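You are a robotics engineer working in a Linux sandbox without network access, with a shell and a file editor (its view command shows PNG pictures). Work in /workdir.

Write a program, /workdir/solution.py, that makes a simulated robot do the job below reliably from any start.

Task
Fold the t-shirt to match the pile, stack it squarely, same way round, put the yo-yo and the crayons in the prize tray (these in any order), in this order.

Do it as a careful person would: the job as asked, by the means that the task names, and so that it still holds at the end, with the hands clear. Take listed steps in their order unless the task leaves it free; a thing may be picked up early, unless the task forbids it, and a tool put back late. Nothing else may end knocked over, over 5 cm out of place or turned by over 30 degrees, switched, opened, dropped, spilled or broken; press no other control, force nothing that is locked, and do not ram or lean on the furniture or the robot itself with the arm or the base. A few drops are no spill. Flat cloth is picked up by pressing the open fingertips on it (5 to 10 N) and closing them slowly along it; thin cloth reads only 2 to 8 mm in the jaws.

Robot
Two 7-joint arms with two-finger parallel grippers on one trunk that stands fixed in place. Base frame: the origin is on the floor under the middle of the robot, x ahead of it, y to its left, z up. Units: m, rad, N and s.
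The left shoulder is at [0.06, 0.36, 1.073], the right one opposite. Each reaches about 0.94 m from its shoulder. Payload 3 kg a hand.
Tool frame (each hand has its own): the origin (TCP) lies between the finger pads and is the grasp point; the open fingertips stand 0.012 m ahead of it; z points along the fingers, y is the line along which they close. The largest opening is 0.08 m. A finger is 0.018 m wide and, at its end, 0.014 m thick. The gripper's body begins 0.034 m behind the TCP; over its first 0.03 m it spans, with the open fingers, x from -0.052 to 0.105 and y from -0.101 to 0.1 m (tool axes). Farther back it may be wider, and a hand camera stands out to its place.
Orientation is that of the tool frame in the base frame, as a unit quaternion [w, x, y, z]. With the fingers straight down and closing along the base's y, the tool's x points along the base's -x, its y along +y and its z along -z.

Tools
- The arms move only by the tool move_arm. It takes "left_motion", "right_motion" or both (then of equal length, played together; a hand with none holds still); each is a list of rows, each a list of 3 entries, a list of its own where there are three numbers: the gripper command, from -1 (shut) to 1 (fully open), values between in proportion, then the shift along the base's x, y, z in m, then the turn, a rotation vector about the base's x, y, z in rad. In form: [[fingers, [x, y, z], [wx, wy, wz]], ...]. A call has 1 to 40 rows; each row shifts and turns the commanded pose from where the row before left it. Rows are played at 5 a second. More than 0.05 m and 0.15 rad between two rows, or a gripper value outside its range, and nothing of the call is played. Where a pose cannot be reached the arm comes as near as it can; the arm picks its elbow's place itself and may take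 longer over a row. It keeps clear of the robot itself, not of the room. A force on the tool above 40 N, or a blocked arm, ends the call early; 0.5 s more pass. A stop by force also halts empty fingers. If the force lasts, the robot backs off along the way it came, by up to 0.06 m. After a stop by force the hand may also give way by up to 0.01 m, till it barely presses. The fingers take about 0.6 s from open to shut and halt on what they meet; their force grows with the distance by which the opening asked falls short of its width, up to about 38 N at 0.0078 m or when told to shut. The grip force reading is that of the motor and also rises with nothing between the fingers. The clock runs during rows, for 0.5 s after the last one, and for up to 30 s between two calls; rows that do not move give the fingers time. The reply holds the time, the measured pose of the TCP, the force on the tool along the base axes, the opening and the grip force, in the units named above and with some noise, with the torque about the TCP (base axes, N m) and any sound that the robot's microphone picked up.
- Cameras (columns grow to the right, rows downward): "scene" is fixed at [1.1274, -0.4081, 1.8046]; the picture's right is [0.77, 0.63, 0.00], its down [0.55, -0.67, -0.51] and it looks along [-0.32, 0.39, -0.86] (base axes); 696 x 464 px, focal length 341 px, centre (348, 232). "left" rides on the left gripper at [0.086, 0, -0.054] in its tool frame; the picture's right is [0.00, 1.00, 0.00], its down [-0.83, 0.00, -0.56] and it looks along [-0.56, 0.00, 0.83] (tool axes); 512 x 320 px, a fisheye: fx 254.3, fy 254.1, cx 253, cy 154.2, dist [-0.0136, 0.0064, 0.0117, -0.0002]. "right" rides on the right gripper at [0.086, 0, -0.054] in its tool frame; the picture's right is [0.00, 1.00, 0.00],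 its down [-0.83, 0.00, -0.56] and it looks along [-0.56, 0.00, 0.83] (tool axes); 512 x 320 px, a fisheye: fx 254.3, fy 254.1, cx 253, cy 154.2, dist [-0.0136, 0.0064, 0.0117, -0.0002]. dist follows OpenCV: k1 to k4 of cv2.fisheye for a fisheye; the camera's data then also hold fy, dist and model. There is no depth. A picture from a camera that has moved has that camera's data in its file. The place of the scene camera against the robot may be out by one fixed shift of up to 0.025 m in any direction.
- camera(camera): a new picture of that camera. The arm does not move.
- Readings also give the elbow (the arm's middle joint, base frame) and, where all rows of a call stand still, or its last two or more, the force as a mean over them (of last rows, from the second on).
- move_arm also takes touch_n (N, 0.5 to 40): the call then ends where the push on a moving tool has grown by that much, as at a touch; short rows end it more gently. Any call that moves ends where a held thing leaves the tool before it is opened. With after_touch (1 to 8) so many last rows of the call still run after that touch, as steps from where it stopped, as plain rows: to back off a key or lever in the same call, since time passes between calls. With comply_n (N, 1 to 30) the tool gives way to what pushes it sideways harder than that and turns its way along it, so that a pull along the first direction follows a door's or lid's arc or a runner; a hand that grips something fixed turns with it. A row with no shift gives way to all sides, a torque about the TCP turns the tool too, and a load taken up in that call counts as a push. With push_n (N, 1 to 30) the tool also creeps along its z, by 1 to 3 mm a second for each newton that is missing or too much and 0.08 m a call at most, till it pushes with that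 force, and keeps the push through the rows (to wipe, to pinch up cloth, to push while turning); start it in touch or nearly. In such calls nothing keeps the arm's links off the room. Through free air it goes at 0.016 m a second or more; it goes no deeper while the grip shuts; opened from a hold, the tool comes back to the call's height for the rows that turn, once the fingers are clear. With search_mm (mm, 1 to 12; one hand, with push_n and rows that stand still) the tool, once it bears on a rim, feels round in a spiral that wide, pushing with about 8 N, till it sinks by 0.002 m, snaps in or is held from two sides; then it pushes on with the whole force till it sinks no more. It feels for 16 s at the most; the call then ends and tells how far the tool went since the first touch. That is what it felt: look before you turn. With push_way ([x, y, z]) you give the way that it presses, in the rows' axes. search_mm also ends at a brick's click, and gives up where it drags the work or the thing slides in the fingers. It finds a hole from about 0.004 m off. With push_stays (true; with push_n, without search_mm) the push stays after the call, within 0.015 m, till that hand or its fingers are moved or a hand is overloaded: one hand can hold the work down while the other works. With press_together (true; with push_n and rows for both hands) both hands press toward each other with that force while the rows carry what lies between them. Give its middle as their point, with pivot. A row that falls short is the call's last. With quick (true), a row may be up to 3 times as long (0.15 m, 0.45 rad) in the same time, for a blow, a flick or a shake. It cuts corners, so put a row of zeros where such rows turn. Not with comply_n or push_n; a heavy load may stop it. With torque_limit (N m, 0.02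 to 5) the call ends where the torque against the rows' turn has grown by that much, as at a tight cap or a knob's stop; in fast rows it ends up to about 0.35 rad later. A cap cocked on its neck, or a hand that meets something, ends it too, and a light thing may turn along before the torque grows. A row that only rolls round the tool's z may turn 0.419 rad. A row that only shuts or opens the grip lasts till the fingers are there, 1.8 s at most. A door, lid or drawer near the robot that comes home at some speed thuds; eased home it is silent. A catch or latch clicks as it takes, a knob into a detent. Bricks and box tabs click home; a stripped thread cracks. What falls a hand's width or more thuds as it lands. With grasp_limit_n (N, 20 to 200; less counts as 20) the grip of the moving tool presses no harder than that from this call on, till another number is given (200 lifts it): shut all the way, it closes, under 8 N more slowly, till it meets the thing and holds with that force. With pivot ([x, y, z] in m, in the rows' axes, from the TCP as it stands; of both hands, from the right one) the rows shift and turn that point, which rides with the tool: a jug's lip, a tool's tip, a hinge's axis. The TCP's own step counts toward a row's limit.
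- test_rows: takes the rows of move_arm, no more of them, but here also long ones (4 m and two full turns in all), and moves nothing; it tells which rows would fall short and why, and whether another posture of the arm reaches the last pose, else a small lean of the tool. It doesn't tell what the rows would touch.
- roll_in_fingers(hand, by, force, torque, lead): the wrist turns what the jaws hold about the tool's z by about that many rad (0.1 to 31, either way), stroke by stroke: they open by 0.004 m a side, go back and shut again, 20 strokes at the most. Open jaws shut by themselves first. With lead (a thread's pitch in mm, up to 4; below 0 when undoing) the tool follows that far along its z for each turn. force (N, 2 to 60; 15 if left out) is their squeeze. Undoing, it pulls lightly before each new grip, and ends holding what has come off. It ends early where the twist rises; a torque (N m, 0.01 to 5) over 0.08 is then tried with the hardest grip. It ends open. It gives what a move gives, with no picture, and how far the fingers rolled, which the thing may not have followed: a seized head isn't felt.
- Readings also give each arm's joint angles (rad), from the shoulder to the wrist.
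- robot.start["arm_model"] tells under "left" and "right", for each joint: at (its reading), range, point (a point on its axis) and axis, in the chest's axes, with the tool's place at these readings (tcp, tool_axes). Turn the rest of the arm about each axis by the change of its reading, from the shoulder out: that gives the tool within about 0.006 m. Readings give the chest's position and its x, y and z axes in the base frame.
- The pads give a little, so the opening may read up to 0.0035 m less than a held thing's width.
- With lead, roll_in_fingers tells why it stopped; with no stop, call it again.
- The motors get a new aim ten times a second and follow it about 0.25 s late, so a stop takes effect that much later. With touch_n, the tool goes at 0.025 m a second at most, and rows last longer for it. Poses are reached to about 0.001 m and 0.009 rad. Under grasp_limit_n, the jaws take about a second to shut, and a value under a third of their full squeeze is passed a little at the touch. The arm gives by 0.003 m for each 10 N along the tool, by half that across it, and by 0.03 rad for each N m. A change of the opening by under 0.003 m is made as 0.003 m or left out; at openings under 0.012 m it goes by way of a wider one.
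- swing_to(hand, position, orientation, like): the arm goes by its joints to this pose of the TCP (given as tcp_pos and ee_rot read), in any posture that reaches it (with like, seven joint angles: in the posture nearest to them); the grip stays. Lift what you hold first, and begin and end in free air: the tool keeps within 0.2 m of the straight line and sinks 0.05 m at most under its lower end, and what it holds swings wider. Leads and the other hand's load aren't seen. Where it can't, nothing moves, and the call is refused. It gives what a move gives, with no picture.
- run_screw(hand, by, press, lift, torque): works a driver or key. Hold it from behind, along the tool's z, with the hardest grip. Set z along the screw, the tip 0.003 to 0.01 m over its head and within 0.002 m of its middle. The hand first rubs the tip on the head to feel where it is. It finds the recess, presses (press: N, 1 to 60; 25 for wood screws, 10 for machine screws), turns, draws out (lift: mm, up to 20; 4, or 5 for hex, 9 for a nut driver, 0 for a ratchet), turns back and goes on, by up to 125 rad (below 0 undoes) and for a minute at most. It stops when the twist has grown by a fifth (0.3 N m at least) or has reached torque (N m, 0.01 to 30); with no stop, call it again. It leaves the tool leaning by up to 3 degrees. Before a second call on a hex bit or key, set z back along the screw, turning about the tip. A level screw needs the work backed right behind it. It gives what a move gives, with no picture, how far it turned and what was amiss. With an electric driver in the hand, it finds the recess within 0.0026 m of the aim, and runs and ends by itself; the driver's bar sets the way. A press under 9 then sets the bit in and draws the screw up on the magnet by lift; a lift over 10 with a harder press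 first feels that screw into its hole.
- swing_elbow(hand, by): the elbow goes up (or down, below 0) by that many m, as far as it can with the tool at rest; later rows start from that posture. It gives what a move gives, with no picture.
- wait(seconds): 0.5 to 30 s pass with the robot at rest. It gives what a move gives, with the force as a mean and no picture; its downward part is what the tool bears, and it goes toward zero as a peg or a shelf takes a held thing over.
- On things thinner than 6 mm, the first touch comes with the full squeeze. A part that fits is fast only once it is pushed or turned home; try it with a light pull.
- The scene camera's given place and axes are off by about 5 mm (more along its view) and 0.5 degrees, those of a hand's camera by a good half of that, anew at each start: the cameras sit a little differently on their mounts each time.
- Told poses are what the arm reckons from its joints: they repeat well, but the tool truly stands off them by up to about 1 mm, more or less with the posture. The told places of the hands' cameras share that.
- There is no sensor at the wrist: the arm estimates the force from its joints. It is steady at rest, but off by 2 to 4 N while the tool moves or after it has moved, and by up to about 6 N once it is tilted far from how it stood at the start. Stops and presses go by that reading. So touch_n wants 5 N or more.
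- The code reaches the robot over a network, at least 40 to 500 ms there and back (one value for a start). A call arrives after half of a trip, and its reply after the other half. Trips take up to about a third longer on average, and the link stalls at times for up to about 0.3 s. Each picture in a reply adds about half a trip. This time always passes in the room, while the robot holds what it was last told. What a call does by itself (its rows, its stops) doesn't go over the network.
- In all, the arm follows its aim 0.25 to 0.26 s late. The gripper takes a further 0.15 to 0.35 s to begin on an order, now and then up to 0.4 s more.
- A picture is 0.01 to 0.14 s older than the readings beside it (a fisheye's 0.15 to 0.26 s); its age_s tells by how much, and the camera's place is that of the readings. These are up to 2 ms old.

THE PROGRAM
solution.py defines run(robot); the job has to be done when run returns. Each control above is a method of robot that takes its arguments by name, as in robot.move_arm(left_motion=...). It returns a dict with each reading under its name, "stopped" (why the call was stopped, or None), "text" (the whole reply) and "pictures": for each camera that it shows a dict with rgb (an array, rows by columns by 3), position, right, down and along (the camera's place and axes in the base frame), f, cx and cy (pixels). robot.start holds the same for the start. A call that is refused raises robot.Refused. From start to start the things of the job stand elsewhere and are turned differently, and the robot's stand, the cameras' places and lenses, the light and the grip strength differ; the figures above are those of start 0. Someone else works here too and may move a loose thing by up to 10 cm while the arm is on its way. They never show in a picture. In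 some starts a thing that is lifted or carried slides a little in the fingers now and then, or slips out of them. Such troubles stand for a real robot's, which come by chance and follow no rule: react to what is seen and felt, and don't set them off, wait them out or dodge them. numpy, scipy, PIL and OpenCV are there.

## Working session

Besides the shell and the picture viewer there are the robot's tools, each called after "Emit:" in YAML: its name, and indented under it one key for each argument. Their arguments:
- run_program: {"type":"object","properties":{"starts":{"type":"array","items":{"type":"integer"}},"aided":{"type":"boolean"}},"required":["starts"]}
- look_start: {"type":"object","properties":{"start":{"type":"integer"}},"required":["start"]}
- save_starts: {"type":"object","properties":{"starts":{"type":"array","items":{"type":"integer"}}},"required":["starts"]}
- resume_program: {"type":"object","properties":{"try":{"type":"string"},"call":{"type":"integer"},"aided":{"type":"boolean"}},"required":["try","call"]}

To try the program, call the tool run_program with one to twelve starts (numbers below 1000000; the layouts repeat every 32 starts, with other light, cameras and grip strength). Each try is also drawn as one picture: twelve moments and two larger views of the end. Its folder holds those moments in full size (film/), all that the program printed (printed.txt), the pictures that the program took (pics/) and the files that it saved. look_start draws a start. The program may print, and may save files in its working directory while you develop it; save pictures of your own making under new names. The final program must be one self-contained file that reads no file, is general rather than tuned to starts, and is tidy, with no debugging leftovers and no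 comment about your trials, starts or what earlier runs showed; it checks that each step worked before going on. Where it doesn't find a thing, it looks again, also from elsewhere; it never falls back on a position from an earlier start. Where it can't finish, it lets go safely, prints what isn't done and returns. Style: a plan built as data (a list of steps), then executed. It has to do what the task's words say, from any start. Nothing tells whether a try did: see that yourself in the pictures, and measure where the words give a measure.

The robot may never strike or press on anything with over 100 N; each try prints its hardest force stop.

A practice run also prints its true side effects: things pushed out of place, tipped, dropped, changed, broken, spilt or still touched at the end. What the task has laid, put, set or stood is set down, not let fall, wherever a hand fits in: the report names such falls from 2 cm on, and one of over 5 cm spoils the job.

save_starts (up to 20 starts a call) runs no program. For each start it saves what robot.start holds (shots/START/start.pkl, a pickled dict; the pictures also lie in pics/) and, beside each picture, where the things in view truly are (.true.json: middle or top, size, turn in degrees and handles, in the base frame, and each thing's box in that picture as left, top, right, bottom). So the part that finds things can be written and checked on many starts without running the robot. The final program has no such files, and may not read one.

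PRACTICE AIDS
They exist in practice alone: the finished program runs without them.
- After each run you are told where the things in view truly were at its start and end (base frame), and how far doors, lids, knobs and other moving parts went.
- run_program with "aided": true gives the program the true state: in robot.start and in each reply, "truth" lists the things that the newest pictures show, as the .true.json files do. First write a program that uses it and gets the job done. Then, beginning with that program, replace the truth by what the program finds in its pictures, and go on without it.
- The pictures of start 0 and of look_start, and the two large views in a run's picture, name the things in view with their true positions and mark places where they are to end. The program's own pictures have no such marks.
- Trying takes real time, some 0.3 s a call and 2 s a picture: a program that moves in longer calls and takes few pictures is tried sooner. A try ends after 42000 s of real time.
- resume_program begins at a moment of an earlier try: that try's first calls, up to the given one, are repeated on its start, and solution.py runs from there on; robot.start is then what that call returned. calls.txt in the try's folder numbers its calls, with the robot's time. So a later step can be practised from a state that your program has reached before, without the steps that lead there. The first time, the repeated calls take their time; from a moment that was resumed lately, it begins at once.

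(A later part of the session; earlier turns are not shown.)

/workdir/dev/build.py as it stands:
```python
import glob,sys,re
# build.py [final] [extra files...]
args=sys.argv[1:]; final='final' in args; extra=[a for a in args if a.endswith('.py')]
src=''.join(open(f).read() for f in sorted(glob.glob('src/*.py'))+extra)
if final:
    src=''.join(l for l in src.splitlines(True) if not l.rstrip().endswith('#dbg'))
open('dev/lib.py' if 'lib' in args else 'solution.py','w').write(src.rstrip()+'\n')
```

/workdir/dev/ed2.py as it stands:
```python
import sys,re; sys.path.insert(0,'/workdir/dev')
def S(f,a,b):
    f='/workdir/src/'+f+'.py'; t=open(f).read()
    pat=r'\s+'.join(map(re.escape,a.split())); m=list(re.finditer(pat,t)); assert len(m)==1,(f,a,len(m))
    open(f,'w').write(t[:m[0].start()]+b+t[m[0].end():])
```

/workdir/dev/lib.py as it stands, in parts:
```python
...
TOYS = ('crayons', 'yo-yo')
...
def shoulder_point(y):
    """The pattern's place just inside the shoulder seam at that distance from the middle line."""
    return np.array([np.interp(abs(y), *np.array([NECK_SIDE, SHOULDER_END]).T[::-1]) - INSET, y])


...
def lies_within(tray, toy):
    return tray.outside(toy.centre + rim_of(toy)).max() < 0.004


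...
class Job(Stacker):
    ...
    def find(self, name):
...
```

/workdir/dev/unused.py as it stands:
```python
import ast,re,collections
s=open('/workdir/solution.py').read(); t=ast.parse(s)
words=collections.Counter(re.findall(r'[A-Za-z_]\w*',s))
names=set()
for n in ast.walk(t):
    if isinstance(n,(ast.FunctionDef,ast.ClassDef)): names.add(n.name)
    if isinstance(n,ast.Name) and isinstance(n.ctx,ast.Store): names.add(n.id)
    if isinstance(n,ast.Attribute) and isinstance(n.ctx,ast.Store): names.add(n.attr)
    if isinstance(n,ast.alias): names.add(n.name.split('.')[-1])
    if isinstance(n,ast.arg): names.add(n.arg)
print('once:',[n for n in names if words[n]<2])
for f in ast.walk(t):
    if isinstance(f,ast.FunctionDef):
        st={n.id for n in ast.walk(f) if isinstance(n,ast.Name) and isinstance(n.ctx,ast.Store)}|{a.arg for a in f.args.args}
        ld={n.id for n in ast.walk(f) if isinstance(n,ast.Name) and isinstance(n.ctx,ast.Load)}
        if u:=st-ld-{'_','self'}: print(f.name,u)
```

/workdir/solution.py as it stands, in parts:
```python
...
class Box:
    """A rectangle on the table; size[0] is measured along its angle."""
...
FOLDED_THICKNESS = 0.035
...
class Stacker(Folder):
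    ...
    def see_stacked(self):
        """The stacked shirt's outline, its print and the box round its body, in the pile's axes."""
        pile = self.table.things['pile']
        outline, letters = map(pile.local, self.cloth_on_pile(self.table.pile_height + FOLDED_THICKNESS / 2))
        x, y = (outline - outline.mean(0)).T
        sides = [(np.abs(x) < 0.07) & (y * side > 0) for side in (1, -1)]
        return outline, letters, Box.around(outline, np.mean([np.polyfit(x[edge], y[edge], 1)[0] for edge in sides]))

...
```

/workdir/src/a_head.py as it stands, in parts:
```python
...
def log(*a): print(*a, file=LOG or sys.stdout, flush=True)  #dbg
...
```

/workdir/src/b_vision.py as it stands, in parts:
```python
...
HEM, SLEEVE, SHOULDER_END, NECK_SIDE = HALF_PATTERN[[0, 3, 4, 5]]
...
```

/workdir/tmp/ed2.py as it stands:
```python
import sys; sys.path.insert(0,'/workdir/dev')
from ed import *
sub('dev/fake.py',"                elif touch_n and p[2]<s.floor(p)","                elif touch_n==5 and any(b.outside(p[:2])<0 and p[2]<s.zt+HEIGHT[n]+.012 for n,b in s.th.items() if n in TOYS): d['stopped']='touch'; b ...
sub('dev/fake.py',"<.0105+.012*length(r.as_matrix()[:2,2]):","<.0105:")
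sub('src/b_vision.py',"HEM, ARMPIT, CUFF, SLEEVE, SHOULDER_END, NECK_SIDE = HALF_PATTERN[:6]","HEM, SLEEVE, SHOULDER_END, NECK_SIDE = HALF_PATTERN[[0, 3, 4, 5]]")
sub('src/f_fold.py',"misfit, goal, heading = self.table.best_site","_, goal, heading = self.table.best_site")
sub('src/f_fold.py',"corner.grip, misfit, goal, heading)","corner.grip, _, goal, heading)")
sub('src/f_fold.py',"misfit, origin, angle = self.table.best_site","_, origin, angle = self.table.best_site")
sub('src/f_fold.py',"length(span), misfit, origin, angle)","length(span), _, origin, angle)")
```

```bash
cd /workdir; for s in 282 283 284 285 286 287 288 289 290 291 292; do grep -h "^final.*out/edge" runs/046_start$s/log.txt | sed "s/.*size/$s/" | cut -c1-120; done; cat dev/fin.py | cut -c1-250; python3 dev/fin.py 046
```

```text
282 [0.242 0.228] out/edge/mid/turn [0.004 0.021 0.004 0.045] widths [0.205 0.222 0.228]
282 [0.236 0.212] out/edge/mid/turn [0.005 0.011 0.001 0.034] widths [0.204 0.207 0.211]
283 [0.236 0.22 ] out/edge/mid/turn [0.006 0.014 0.001 0.021] widths [0.197 0.212 0.219]
283 [0.233 0.215] out/edge/mid/turn [0.005 0.007 0.003 0.002] widths [0.206 0.21  0.212]
284 [0.242 0.22 ] out/edge/mid/turn [ 0.007  0.008  0.006 -0.002] widths [0.195 0.21  0.218]
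284 [0.238 0.242] out/edge/mid/turn [ 0.009  0.024  0.003 -0.015] widths [0.213 0.227 0.242]
284 [0.238 0.242] out/edge/mid/turn [ 0.006  0.019  0.009 -0.001] widths [0.219 0.231 0.237]
285 [0.243 0.224] out/edge/mid/turn [0.008 0.008 0.005 0.011] widths [0.201 0.213 0.224]
285 [0.246 0.222] out/edge/mid/turn [ 0.008  0.014  0.    -0.029] widths [0.198 0.208 0.222]
286 [0.242 0.232] out/edge/mid/turn [ 0.011  0.017  0.009 -0.033] widths [0.21  0.218 0.229]
286 [0.244 0.228] out/edge/mid/turn [ 0.003  0.018  0.013 -0.029] widths [0.215 0.226 0.225]
287 [0.239 0.23 ] out/edge/mid/turn [ 0.008  0.016  0.009 -0.02 ] widths [0.204 0.22  0.228]
287 [0.243 0.223] out/edge/mid/turn [0.004 0.008 0.015 0.022] widths [0.204 0.215 0.219]
288 [0.24  0.214] out/edge/mid/turn [0.003 0.009 0.006 0.017] widths [0.2   0.209 0.213]
288 [0.239 0.212] out/edge/mid/turn [ 0.008  0.006  0.004 -0.001] widths [0.195 0.203 0.211]
289 [0.251 0.234] out/edge/mid/turn [0.007 0.012 0.002 0.001] widths [0.209 0.226 0.234]
289 [0.253 0.234] out/edge/mid/turn [0.007 0.013 0.    0.003] widths [0.209 0.227 0.233]
290 [0.245 0.231] out/edge/mid/turn [ 0.006  0.019  0.01  -0.027] widths [0.197 0.223 0.231]
290 [0.249 0.207] out/edge/mid/turn [ 0.003  0.021  0.015 -0.005] widths [0.196 0.206 0.2  ]
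291 [0.244 0.241] out/edge/mid/turn [ 0.007  0.025  0.003 -0.005] widths [0.208 0.228 0.239]
291 [0.246 0.235] out/edge/mid/turn [0.009 0.015 0.006 0.028] widths [0.203 0.221 0.235]
292 [0.241 0.224] out/edge/mid/turn [0.006 0.011 0.004 0.001] widths [0.203 0.214 0.218]
292 [0.236 0.216] out/edge/mid/turn [0.003 0.009 0.005 0.046] widths [0.21  0.215 0.215]
"""fin.py batch [starts]: the stacked shirt from above, in the pile's axes (white box = pile)"""
import sys,glob,re,pickle
sys.path.insert(0,'/workdir/dev')
from lib import *
ims=[]
for d in ([f'/workdir/runs/{sys.argv[1]}_start{s}' for s in sys.argv[2:]] or sorted(glob.glob(f'/workdir/runs/{sys.argv[1]}_start*'))):
    t=open(d+'/log.txt').read()
    for m in re.finditer(r'^final.*out/edge',t,re.M):
        b=t[:m.start()]; n=re.findall(r'p\d\d\d_\w+',b)[-1]; z=float(re.search(r'table z (\S+)',t)[1])
        pile=eval(re.findall(r'^pile (.*)',b,re.M)[-1],{'Box':Box,'array':np.array,'np':np})
        p=Picture(pickle.load(open(f'{d}/{n}.pkl','rb'))); g=np.linspace(.15,-.15,330)
        pts=pile.place(np.stack(np.meshgrid(g,g,indexing='ij'),-1))
        im=cv2.remap(np.ascontiguousarray(p.rgb[...,::-1]),*p.pixels(at_height(pts,z+.06)),cv2.INTER_CUBIC)
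        h=np.int32(pile.size[::-1]/2*1100); cv2.rectangle(im,tuple((165-h).tolist()),tuple((165+h).tolist()),(255,255,255),1)
        cv2.putText(im,d.split('start')[1],(2,12),0,.45,(0,255,255)); ims.append(im)
c=min(4,len(ims)); ims+=[0*ims[0]]*(-len(ims)%c); cv2.imwrite('/workdir/tmp/m.png',np.vstack([np.hstack(ims[i:i+c]) for i in range(0,len(ims),c)]))
```

View /workdir/tmp/m.png

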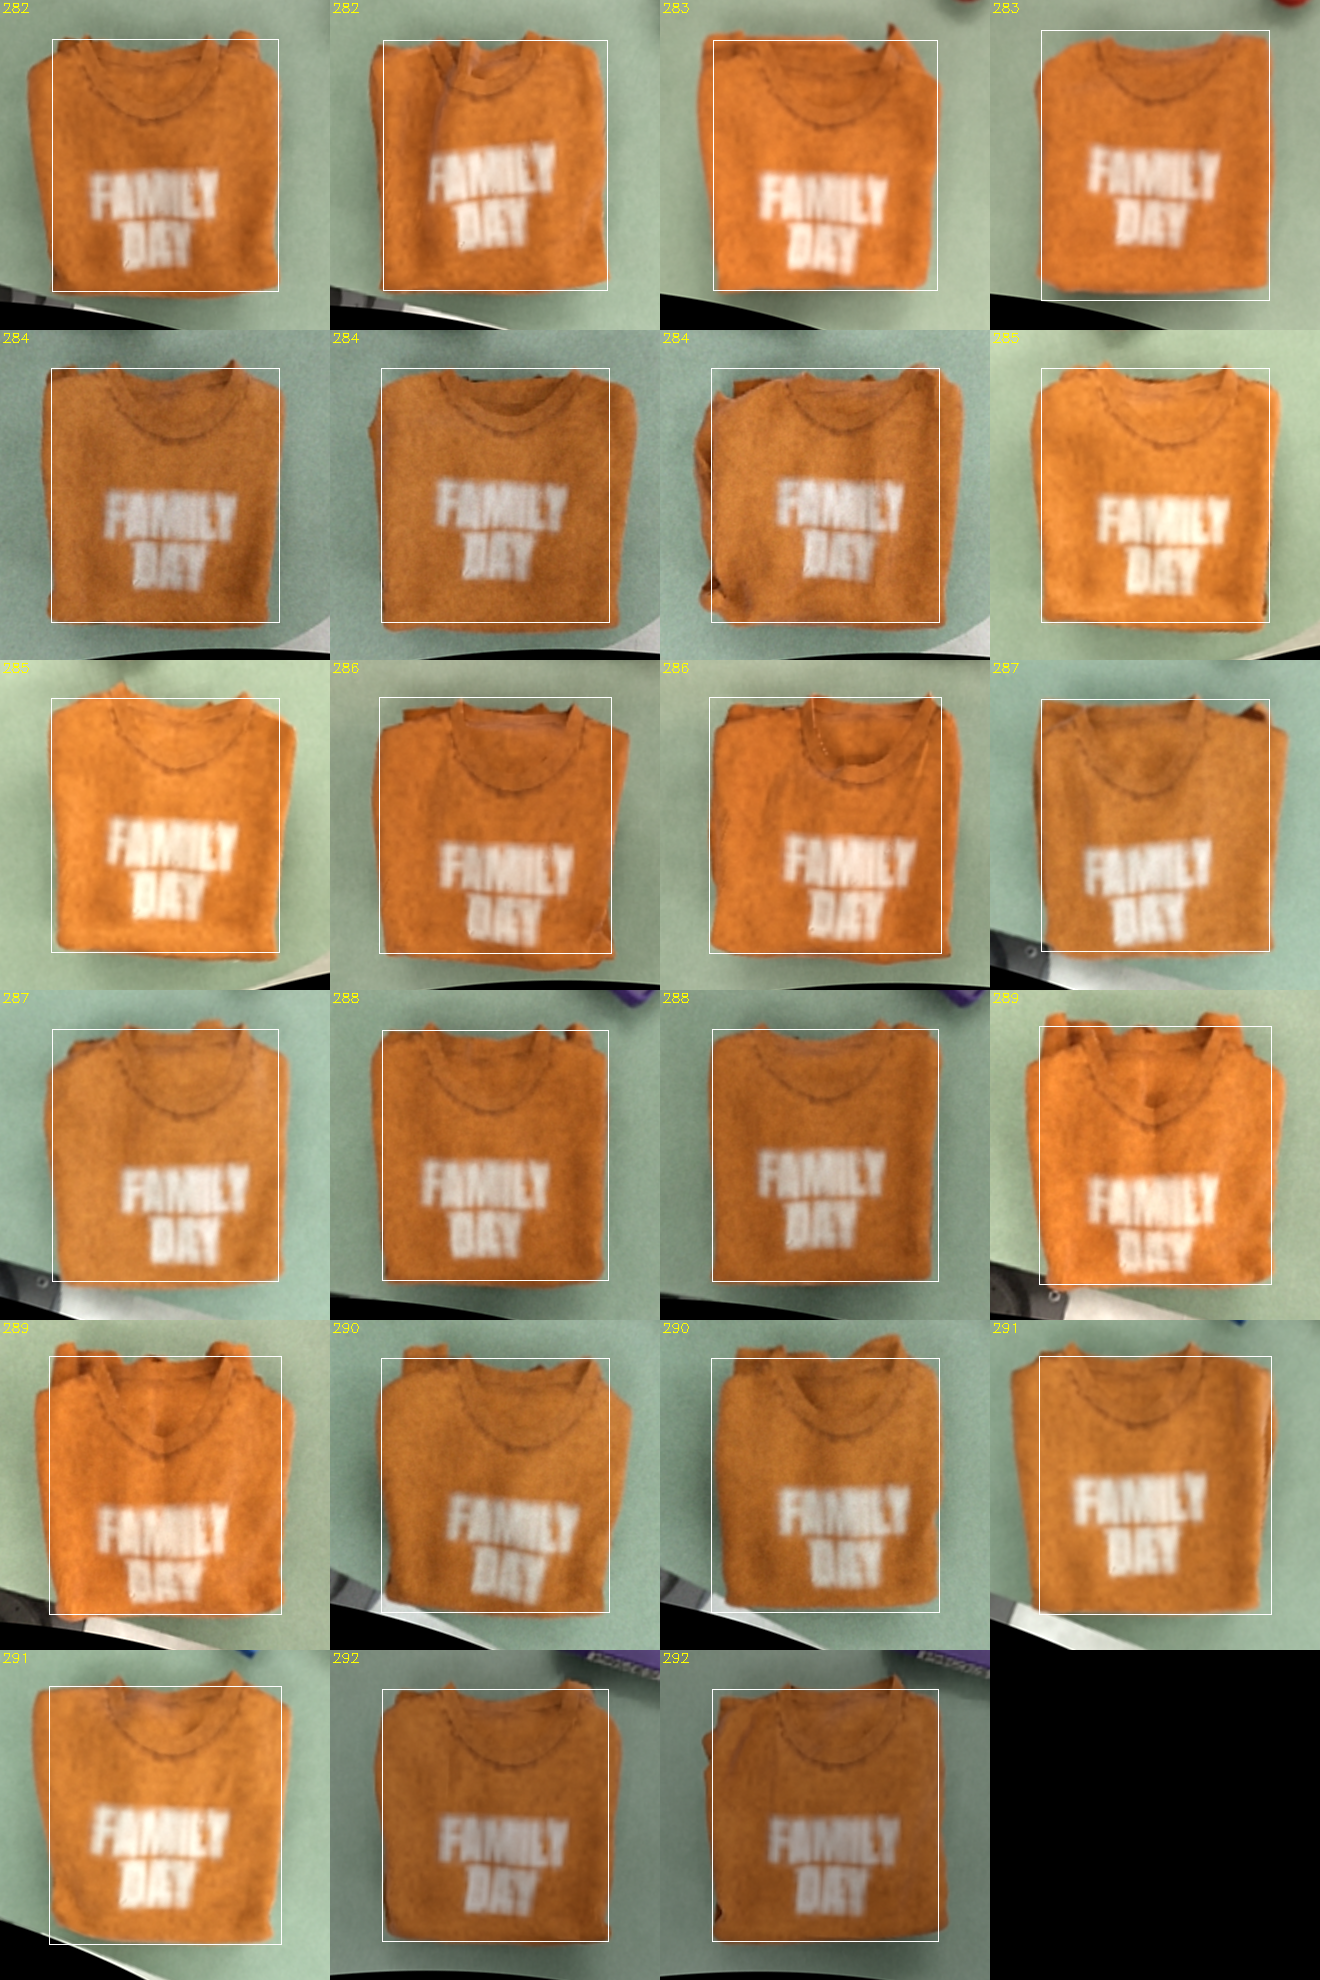

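```bash
cd /workdir; cat > dev/flare.py <<'E'
import sys,glob,re,numpy as np
np.set_printoptions(precision=3,suppress=True,linewidth=200)
R=[]
for d in [d for b in sys.argv[1:] for d in sorted(glob.glob(f'/workdir/runs/{b}_start*'))]:
    t=open(d+'/log.txt').read().replace('np.float64','')
    for m in re.finditer(r'^final.*size \[(.*)\] out/edge.*widths \[(.*)\]',t,re.M):
        b=t[:m.start()]; s=eval(re.findall(r'strip .* widths (\[.*\])',b)[-1]); home=eval(re.search(r'^pile .*size=array\((\[.*?\])',t,re.M)[1])[1]
        R.append(np.r_[home,s,np.float64(m[2].split()),float(m[1].split()[1])]); print(d[15:17],d[23:],np.int32(np.rint(R[-1]*1e3)),[x[0]+x[1][0] for x in re.findall(r'^fold_under (\S+) (\S+)',b,re.M)[-2:]])
R=np.array(R); print(R.mean(0),R.std(0)); print(np.corrcoef(R.T)[-1])
E
python3 dev/flare.py 044 046; grep -n -B7 -A3 "passed its limit" runs/046_start292/log.txt | head -14 | cut -c1-330
```

```text
235-172 test [array([-1.35,  0.  ,  0.  ]), array([0.433, 0.   , 0.   ])] every row is in reach
236-173 travel     t=456.7 r=2824 l [ 0.4    0.072  0.8   -1.351  0.002 -0.001] F[1.4, -0.4, 1.2] w34.9 q[ 0.3  0.3  0.4  2.6 -0.4  0.3 -0.4]  
237-174 pinch      t=458.7 r=2871 l [ 0.402  0.073  0.752 -1.35   0.001 -0.006] F[0.9, 0.6, 6.6] w34.9 q[ 0.3  0.5  0.2  2.5 -0.5  0.2 -0.2]  
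238-175 pinch      t=461.4 r=2932 l [ 0.402  0.073  0.752 -1.351  0.003  0.   ] F[0.7, 0.5, 5.7] w3.2 q[ 0.3  0.5  0.2  2.5 -0.5  0.2 -0.2]  
239-176 lift_and_l t=466.4 r=3000 l [ 0.142  0.168  1.133 -1.676 -0.005  0.009] F[1.7, -1.0, -1.0] w3.2 q[ 0.6 -1.3  0.4  2.8  0.3  1.7 -1. ] r [ 0.269 -0.272  1.135  0.104 -0.004 -0.002] F[2.7, 0.2, 0.1] w3.8 q[ 0.  -1.2  0.2  2.7  0.2  1.5  0. ]  
240-177 pull_taut  t=470.4 r=3042 l [ 0.134  0.2    1.133 -1.676 -0.005  0.009] F[2.5, -4.3, 0.4] w3.2 q[ 0.6 -1.4  0.3  2.8  0.3  1.7 -1. ] r [ 0.278 -0.304  1.136  0.102  0.004 -0.004] F[-0.9, 3.6, 0.1] w3.8 q[-0.  -1.2  0.2  2.8  0.2  1.5 -0. ] stopped in row 15 (right hand): the force on the tool changed by as mu 
241-   taut [np.float64(0.0332), np.float64(0.0338)]
242:179 lift_and_l t=475.1 r=3100 l [ 0.522  0.307  0.762 -1.678 -0.    -0.003] F[0.5, -1.5, 0.2] w3.2 q[ 0.2  0.4 -0.   2.5  0.1  0.2 -1.6] r [ 0.671 -0.189  0.781  0.104  0.007  0.02 ] F[-0.3, 0.3, 7.2] w3.8 q[ 0.   0.7  0.3  1.9 -0.3  0.6  0.3] stopped in row 19 (right hand): the force on the tool passed its limit 
243:trouble a move ended early (stopped in row 19 (right hand): the force on the tool passed its limit at 48 N (the readings are from after the stop); the commanded pose is now the measured one)
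244-180 let_go     t=476.2 r=3114 l [ 0.522  0.307  0.762 -1.678 -0.    -0.003] F[-0.2, -0.3, 0.7] w24.3 q[ 0.2  0.4 -0.   2.5  0.1  0.2 -1.6] r [ 0.671 -0.191  0.781  0.104  0.009  0.024] F[0.6, -1.3, 4.9] w23.7 q[-0.   0.7  0.3  1.9 -0.3  0.6  0.3]  
245-181 let_go     t=477.4 r=3128 l [ 0.523  0.307  0.811 -1.678 -0.    -0.003] F[0.8, -0.7, -0.3] w24.3 q[ 0.2  0.3 -0.1  2.5  0.1  0.3 -1.6] r [ 0.67  -0.19   0.829  0.104  0.009  0.02 ] F[-0.1, -1.4, -0.2] w23.7 q[-0.   0.6  0.3  1.9 -0.3  0.7  0.3]  
246-STEP lay the shirt flatTraceback (most recent call last):
  File "/workdir/dev/flare.py", line 7, in <module>
    b=t[:m.start()]; s=eval(re.findall(r'strip .* widths (\[.*\])',b)[-1]); home=eval(re.search(r'^pile .*size=array\((\[.*?\])',t,re.M)[1])[1]
                       ~~~~^^^^^^^^^^^^^^^^^^^^^^^^^^^^^^^^^^^^^^^^^^^^^^^
  File "<string>", line 1
    [(0.182), (0.191), (0.202), (0.213), (0.222)] print [0.245 0.004]
                                                  ^^^^^
SyntaxError: invalid syntax
```

```bash
cd /workdir; sed -i 's/widths (\\\[\.\*\\\])'"'"',b)/widths (\\[.*?\\])'"'"',b)/' dev/flare.py; python3 dev/flare.py 044 046; sed -n 205,234p runs/046_start292/log.txt | cut -c1-150 | grep -v "travel\|pinch\|let_go"; grep "^survey" runs/046_start292/log.txt | cut -c1-700; grep "^carry" runs/046_start292/log.txt | head -5
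```

```text
44 248 [210 182 191 202 213 222 203 215 225 225] ['1T', '-1F']
44 254 [207 198 201 197 194 196 201 210 222 223] ['-1F', '-1T']
44 256 [208 208 207 205 214 223 214 231 231 232] ['1T', '-1F']
44 259 [208 207 206 206 205 205 207 223 234 234] ['1T', '-1F']
44 260 [210 209 202 200 200 207 200 215 217 218] ['1T', '-1F']
44 262 [212 218 212 201 207 219 212 221 225 226] ['1T', '-1F']
44 263 [207 213 206 199 202 206 196 209 218 218] ['1T', '-1F']
44 264 [205 215 207 204 204 207 204 213 218 219] ['1T', '-1F']
44 265 [203 196 194 193 194 201 196 208 224 225] ['-1T', '1F']
44 266 [207 200 199 199 196 206 199 214 218 221] ['1T', '-1F']
44 267 [208 201 196 193 195 198 202 210 216 216] ['1T', '-1F']
44 268 [208 221 205 196 199 204 206 229 239 240] ['1T', '-1F']
46 282 [207 206 196 194 203 213 205 222 228 228] ['1T', '-1F']
46 282 [207 205 203 202 205 210 204 207 211 212] ['-1T', '1F']
46 283 [206 208 198 192 194 204 197 212 219 220] ['1T', '-1F']
46 283 [206 193 205 202 204 206 206 210 212 215] ['1F', '1F']
46 284 [209 198 193 190 198 200 195 210 218 220] ['1T', '-1F']
46 284 [209 203 197 208 203 207 213 227 242 242] ['-1T', '1F']
46 284 [209 221 219 205 207 211 219 231 237 242] ['-1T', '1F']
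46 285 [209 206 202 197 200 205 201 213 224 224] ['1T', '-1F']
46 285 [209 194 190 193 195 206 198 208 222 222] ['-1T', '1F']
46 286 [212 206 199 201 205 210 210 218 229 232] ['1T', '-1F']
46 286 [212 215 209 204 201 204 215 226 225 228] ['1T', '-1F']
46 287 [208 205 199 199 201 213 204 220 228 230] ['1T', '-1F']
46 287 [208 197 193 194 199 205 204 215 219 223] ['1T', '-1F']
46 288 [207 212 206 200 203 210 200 209 213 214] ['1T', '-1F']
46 288 [207 211 203 194 196 203 195 203 211 212] ['1T', '-1F']
46 289 [213 209 203 203 211 225 209 226 234 234] ['1T', '-1F']
46 289 [213 209 203 203 211 225 209 227 233 234] ['1T', '-1F']
46 290 [208 200 195 190 200 214 197 223 231 231] ['1T', '-1F']
46 290 [208 187 189 188 192 198 196 206 200 207] ['1F', '-1F']
46 291 [212 208 205 202 207 216 208 228 239 241] ['1T', '-1F']
46 291 [212 191 193 194 203 214 203 221 235 235] ['-1T', '1F']
46 292 [207 210 203 195 199 205 203 214 218 224] ['1T', '-1F']
46 292 [207 208 207 212 211 216 210 215 215 216] ['-1T', '1F']
[0.209 0.205 0.201 0.199 0.202 0.209 0.204 0.217 0.224 0.225] [0.002 0.009 0.007 0.006 0.006 0.007 0.006 0.008 0.009 0.009]
[0.483 0.275 0.221 0.315 0.407 0.425 0.612 0.89  0.983 1.   ]
146 test [array([-1.502,  0.   ,  0.   ]), array([1.269, 0.119, 0.382])] left hand would fall short: row 13 (row 13: the arm would meet the other arm;
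147 test [array([-1.502,  0.   ,  0.   ]), array([ 2.009, -0.17 ,  0.362])] left hand would fall short: row 13 (row 13: the arm would meet the other a
148 test [array([-0.392,  0.37 , -0.153]), array([ 1.639, -0.027,  0.399])] every row is in reach
152 lift_and_l t=399.0 r=2091 l [ 0.629  0.246  1.196 -2.498 -0.315 -0.239] F[0.2, -0.1, 0.3] w5.8 q[-0.8  0.5  1.1  1.4 -0.1  1.8 -2.1] r [ 0.476  0.
154 lift_and_l t=403.9 r=2199 l [ 0.417 -0.172  0.761 -2.506 -0.323 -0.237] F[0.8, 1.8, 8.2] w5.8 q[ 0.2  1.   0.7  1.8 -0.4  0.6 -1.5] r [ 0.265 -0.0
158 p038_left
160 p039_right
STEP lay the shirt flat
162 p040_right
   flat? True 0.21020575496093563 0.0 0.9534883720930233 [np.float64(0.3170731707317073), np.float64(0.0)]
draw_out right [0.53  0.005] 0.012448789342212722 [ 0.67  -0.315] 5.1430365876914115
   path cost [(np.float64(0.14), 0.14)]
163 test [array([0.424, 0.   , 0.   ])] every row is in reach
167 lift_and_l t=441.0 r=2548 r [0.426 0.214 1.312 0.43  0.114 0.181] F[1.2, -1.4, 0.4] w3.8 q[ 0.6  0.4  0.6  1.  -0.2  1.6  0.7]  
169 lift_and_l t=446.5 r=2636 r [ 0.668 -0.309  0.78   0.433  0.003  0.003] F[0.1, -1.0, 0.9] w3.8 q[-0.1  0.7  0.2  2.  -0.2  0.5 -0.2]  
171 p042_left
spread 0.46641048780284683 0.07442791417160326 [0.595 0.06 ] 0.28064760730672117
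   path cost [(np.float64(0.18), 0.07, 0.11)]
survey 0.7350000000000002 {'yo-yo': Box(centre=array([0.611, 0.064]), size=array([0.048, 0.048]), angle=np.float64(1.5707963267948966)), 'crayons': Box(centre=array([0.634, 0.278]), size=array([0.09 , 0.047]), angle=np.float64(1.5707963267948966)), 'tray': Box(centre=array([ 0.643, -0.496]), size=array([0.17 , 0.121]), angle=np.float64(1.3460851856006266)), 'shirt': Box(centre=array([0.466, 0.197]), size=array([0.226, 0.206]), angle=np.float64(2.5596874946126538)), 'pile': Box(centre=array([ 0.387, -0.541]), size=array([0.235, 0.213]), angle=np.float64(3.141592653589793))}
carry crayons left [ 0.636  0.276  0.754 -1.571  0.     0.   ] [ 0.64   0.32   0.754 -0.031 -0.     0.   ]
carry yo-yo right [ 0.612  0.063  0.754  1.309 -0.    -0.   ] [ 0.82  -0.22   0.754  1.332 -0.    -0.   ]
carry yo-yo right [ 0.736 -0.189  0.754  1.047 -0.    -0.   ] [ 0.82  -0.22   0.754  1.032 -0.    -0.   ]
carry crayons left [ 0.643  0.32   0.754 -0.    -0.     0.   ] [ 0.54  -0.24   0.754  0.017 -0.    -0.   ]
carry crayons right [ 0.54  -0.244  0.754 -0.    -0.     0.   ] [ 0.655 -0.46   0.758  0.109 -0.    -0.   ]
```

```bash
cd /workdir; grep -n "found yo-yo\|^park\|^trouble\|STEP move" runs/046_start292/log.txt | cut -c1-260 | head -20
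```

```text
26:STEP move the toys out of the way
30:park crayons Box(centre=array([0.458, 0.07 ]), size=array([0.473, 0.528]), angle=np.float64(4.3930365876914115)) (np.float64(0.12634349289988486), 'left', array([ 0.636,  0.276,  0.754, -1.571,  0.   ,  0.   ]), array([ 0.64 ,  0.32 ,  0.754, -0.031, -0.   
43:   found yo-yo Box(centre=array([0.612, 0.063]), size=array([0.05, 0.05]), angle=np.float64(1.5707963267948966))
44:park yo-yo Box(centre=array([0.458, 0.07 ]), size=array([0.473, 0.528]), angle=np.float64(4.3930365876914115)) (np.float64(0.011077580846181741), 'right', array([ 0.612,  0.063,  0.754,  1.309, -0.   , -0.   ]), array([ 0.82 , -0.22 ,  0.754,  1.332, -0.   
52:trouble a move ended early (stopped in row 25 (right hand): the held thing left the tool; the commanded pose is now the measured one)
56:STEP move the toys out of the way
60:park crayons Box(centre=array([0.458, 0.07 ]), size=array([0.473, 0.528]), angle=np.float64(4.3930365876914115)) (np.float64(0.11984560176745532), 'left', array([ 0.643,  0.32 ,  0.754, -0.   , -0.   ,  0.   ]), array([ 0.64 ,  0.32 ,  0.754,  0.119, -0.   
65:   found yo-yo Box(centre=array([ 0.735, -0.181]), size=array([0.052, 0.05 ]), angle=np.float64(1.5707963267948966))
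68:   found yo-yo Box(centre=array([ 0.736, -0.189]), size=array([0.052, 0.047]), angle=np.float64(3.141592653589793))
69:park yo-yo Box(centre=array([0.458, 0.07 ]), size=array([0.473, 0.528]), angle=np.float64(4.3930365876914115)) (np.float64(0.002768159228938526), 'right', array([ 0.736, -0.189,  0.754,  1.047, -0.   , -0.   ]), array([ 0.82 , -0.22 ,  0.754,  1.032, -0.   
75:trouble the yo-yo is not between the fingers
76:STEP move the toys out of the way
80:park crayons Box(centre=array([0.458, 0.07 ]), size=array([0.473, 0.528]), angle=np.float64(4.3930365876914115)) (np.float64(0.12295100674707915), 'left', array([ 0.643,  0.319,  0.754, -0.   , -0.   ,  0.   ]), array([ 0.64 ,  0.32 ,  0.754, -0.031, -0.   
84:park crayons Box(centre=array([0.458, 0.07 ]), size=array([0.473, 0.528]), angle=np.float64(4.3930365876914115)) (np.float64(0.1229510067470791), 'left', array([ 0.643,  0.319,  0.754, -0.   , -0.   ,  0.   ]), array([ 0.64 ,  0.32 ,  0.754, -0.031, -0.   ,
88:park crayons Box(centre=array([0.458, 0.07 ]), size=array([0.473, 0.528]), angle=np.float64(4.3930365876914115)) (np.float64(0.1229510067470791), 'left', array([ 0.642,  0.319,  0.754, -0.   , -0.   ,  0.   ]), array([ 0.64 ,  0.32 ,  0.754, -0.031, -0.   ,
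201:trouble forced
243:trouble a move ended early (stopped in row 19 (right hand): the force on the tool passed its limit at 48 N (the readings are from after the stop); the commanded pose is now the measured one)
420:   found yo-yo Box(centre=array([ 0.672, -0.147]), size=array([0.05, 0.05]), angle=np.float64(1.5707963267948966))
423:   found yo-yo Box(centre=array([ 0.672, -0.146]), size=array([0.05 , 0.048]), angle=np.float64(3.141592653589793))
440:   found yo-yo Box(centre=array([ 0.634, -0.53 ]), size=array([0.052, 0.05 ]), angle=np.float64(3.141592653589793))
```

```bash
cd /workdir; cat > tmp/e.py <<'E'
import sys; sys.path.insert(0,'dev')
from ed2 import S
S('f_fold','''"""A sleeve draws more cloth under with it; a short flap at the hem would slip out again."""''','''"""The shoulders widen when they are stacked, and a sleeve draws more cloth under with it.

        A short flap at the hem would slip out again."""''')
S('f_fold','''width, hem = self.half_width - 0.004 - narrower, outline[outline[:, 0] < outline[:, 0].min() + 0.05]''','''widths = self.half_width - narrower - np.array([0.008, 0.004])
        hem = outline[outline[:, 0] < outline[:, 0].min() + 0.05]''')
S('f_fold','''line = np.array([shoulder_point(width + 0.008 * sleeve_out), [HEM[0], width - deeper_at_hem]]) * [1, side]''','''line = np.array([shoulder_point(side * (widths[0] + 0.008 * sleeve_out)),
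                         [HEM[0], side * (widths[1] - deeper_at_hem)]])''')
S('f_fold','line[:, 1] = side * (width - 0.0135)','line[:, 1] = side * (widths - 0.0135)')
S('g_stack','(-0.005, 0.017), (0.17, 0.26)','(-0.009, 0.015), (0.17, 0.26)')
S('h_toys','''def grasps(self, name, hand):''','''def find_toys(self):
        return {name: self.find(name) for name in TOYS}

    def grasps(self, name, hand):''')
S('h_toys','''for name in TOYS:
            if not lies_within(tray, self.find(name)):''','''for name, toy in self.find_toys().items():
            if not lies_within(tray, toy):''')
S('i_plan','Job.clear_work_area, tries=5, vital=False','Job.clear_work_area, tries=5, mend=Job.find_toys, vital=False')
E
python3 tmp/e.py; python3 dev/wrap.py; python3 dev/build.py lib; grep -n -B8 -A3 "cloth is out of reach" runs/046_start289/log.txt | cut -c1-260; grep -n -B3 -A1 "trouble a move ended early (out" runs/046_start290/log.txt | cut -c1-560; for s in 282 283 284 285 286 287 288 290 291 292; do echo $s $(sed -n '/^trouble \(forced\|the shirt does not lie neatly\)/,$p' runs/046_start$s/log.txt | grep -o "^DO \w*\|^draw_out\|^spread\|^fold_under\|^final.*out/" | cut -c1-14 | sed 's/final.*/FINAL/'); done
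```

```text
176-135 travel     t=421.0 r=2956 l [ 0.421  0.581  1.249  0.006 -0.204 -0.003] F[-0.9, 0.0, -0.8] w26.6 q[ 0.1 -0.4 -0.5  1.9 -0.2  1.7 -0.3] r [ 0.56  -0.376  1.083  0.    -0.364  0.004] F[-0.6, -1.0, -0.9] w79.4 q[ 1.9 -0.3 -1.8  1.9 -0.2  1.6  0.2]  
177-136 untwist right 425.3 [ 1.9 -0.3 -1.8  1.9 -0.2  1.6  0.2] [ 0.1  0.1 -0.2  1.9  0.   1.5 -0. ] [-0.     0.     0.001  0.004  0.004 -0.003] None
178-137 p026_right
179-138 travel     t=428.1 r=2963 l [ 0.42   0.58   1.25  -0.004 -0.196  0.002] F[-1.2, -0.9, 0.0] w26.6 q[ 0.1 -0.4 -0.5  1.9 -0.2  1.7 -0.4] r [ 0.56  -0.373  1.132 -0.006 -0.374  0.005] F[0.8, 0.5, -0.8] w79.4 q[ 0.1  0.1 -0.2  1.8  0.   1.7 -0. ]  
180-139 p027_right
181-final [0.235 0.211] [-0.123 -0.116] [0.128 0.118] size [0.251 0.234] out/edge/mid/turn [0.007 0.012 0.002 0.001] widths [0.209 0.226 0.234]
182-trouble forced
183-   path cost []
184:trouble the cloth is out of reach
185-STEP see that it lies neatly
186-141 travel     t=433.0 r=2970 l [ 0.42   0.58   1.25   0.006 -0.204 -0.003] F[-0.9, -1.2, 0.4] w26.6 q[ 0.1 -0.4 -0.5  1.9 -0.2  1.7 -0.3] r [ 0.559 -0.375  1.082  0.002 -0.372 -0.006] F[-0.1, 1.2, -0.2] w79.4 q[ 0.1  0.1 -0.2  1.9 -0.   1.5 -0. ]  
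187-142 p029_right
196-148 travel     t=412.3 r=2619 l [ 0.531 -0.308  0.838 -3.015 -0.143 -0.393] F[0.9, 0.1, -1.1] w23.2 q[ 0.3  1.6  1.3  1.  -1.2  1.1 -1.8] r [ 0.367 -0.263  0.797 -0.242  0.021 -0.227] F[0.2, 0.8, -1.5] w79.8 q[-1.7 -0.2  2.1  2.9 -0.2  0.2  0.9]  ['right hand out of reach, approached as far as the arm can: row 2 (row 2: the arm would meet the other arm; short by 0.032 m and 0.035 rad)']
197-149 travel     t=413.6 r=2620 l [ 0.529 -0.308  0.85  -3.015 -0.145 -0.391] F[0.3, 0.0, -1.8] w23.2 q[ 0.3  1.6  1.4  1.  -1.2  1.1 -1.8] r [ 0.367 -0.263  0.798 -0.242  0.021 -0.227] F[-0.5, 0.7, -2.3] w79.8 q[-1.7 -0.2  2.1  2.9 -0.2  0.2  0.9]  ['right hand out of reach, approached as far as the arm can: row 1 (row 1: the arm would meet the other arm; short by 0.03 m and 0.017 rad)']
198-150 travel     t=414.8 r=2622 l [ 0.535 -0.309  0.863 -3.013 -0.123 -0.406] F[1.7, 0.0, -0.7] w23.2 q[ 0.3  1.6  1.4  1.  -1.2  1.1 -1.8] r [ 0.366 -0.263  0.806 -0.24   0.011 -0.229] F[-1.9, 0.2, -2.9] w79.8 q[-1.6 -0.2  2.   2.9 -0.3  0.3  0.9]  ['right hand out of reach, approached as far as the arm can: row 1 (row 1: the arm would meet the other arm; short by 0.032 m and 0.035 rad)']
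199:trouble a move ended early (out of reach)
200-STEP lay the shirt flat
282 DO plan_unfold fold_under fold_under fold_under FINAL
283 DO plan_unfold DO plan_flat DO plan_flat fold_under fold_under fold_under FINAL
284 DO plan_unfold DO plan_flat fold_under fold_under FINAL DO plan_unfold fold_under fold_under FINAL
285 DO plan_unfold fold_under fold_under FINAL
286 DO plan_unfold fold_under fold_under FINAL
287 DO plan_unfold fold_under fold_under FINAL
288 DO plan_unfold fold_under fold_under fold_under FINAL
290 fold_under fold_under FINAL
291 DO plan_unfold fold_under fold_under FINAL
292 draw_out spread DO plan_flat DO plan_flat DO plan_flat fold_under fold_under FINAL
```

```bash
cd /workdir; cat > tmp/e.py <<'E'
import sys; sys.path.insert(0,'dev')
from ed2 import S
S('g_stack','self.on_pile, self.table.pile_topping = Box(np.zeros(2), pile.size, 0), FOLDED_THICKNESS','self.on_pile = Box(np.zeros(2), pile.size, 0)')
S('g_stack','''pile = self.table.things['pile']
        outline, letters, self.on_pile = self.see_stacked()''','''pile, self.table.pile_topping = self.table.things['pile'], FOLDED_THICKNESS
        outline, letters, self.on_pile = self.see_stacked()''')
S('i_plan','"""Returns whether the action worked. If not, the hands have let go."""','"""Returns whether the action worked. If not, whatever the reason, the hands have let go."""')
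S('i_plan','except (Trouble, job.arms.robot.Refused) as trouble:','except Exception as trouble:')
S('i_plan',"log('trouble', trouble)  #dbg","log('trouble', trouble); isinstance(trouble, Trouble) or print(__import__('traceback').format_exc()[-600:])  #dbg")
E
python3 tmp/e.py; python3 dev/wrap.py; python3 dev/build.py lib; python3 dev/unused.py; OMP_NUM_THREADS=1 python3 dev/t_fake.py 0 3 16 46 202 310 5 1008 | cut -c1-260; python3 dev/build.py final; awk 'length>120' solution.py | wc -l; cp solution.py old/solution_final_039.py; cp -r src old/src_039
```

```text
once: ['numpy', 'fixtures']
on_table {'rim'}
0 32s sim491 yl17 diag flat side strip one turned cl17 cr29 yl17 yr37 toys2 off[0.014 0.005] All done.
3 30s sim396 cr17 yr17 diag flat side strip turned cr29 yr21 toys2 off[0.013 0.005] All done.
16 31s sim387 cr17 yr17 diag flat side strip turned cr21 yr21 toys2 off[0.014 0.004] All done.
46 28s sim365 yl17 one diag flat side strip turned cl17 cr21 yl21 toys2 off[0.013 0.004] All done.
202 29s sim482 one diag flat side strip turned cl17 cr37 yl17 yr29 toys2 off[0.014 0.004] All done.
310 29s sim405 cl17 yr17 diag flat side strip turned cl17 cr21 yr21 toys2 off[0.013 0.005] All done.
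5 11s sim44  toys0 off[0.126 0.662] Trouble: not found: pile|Trouble: not found: pile|Not done: find the things on the table; feel the height of the table; measure the pile; choose where to spread the shirt; move the toys out of the way; lay the shirt flat; fo
1008 21s sim243 cr17 yr17 diag flat!leaf side strip toys0 off[0.192 0.681] Trouble: there is no room for the pile where both hands reach|Trouble: there is no room for the pile where both hands reach|Trouble: there is no room for the pile where both hands reach
0
```

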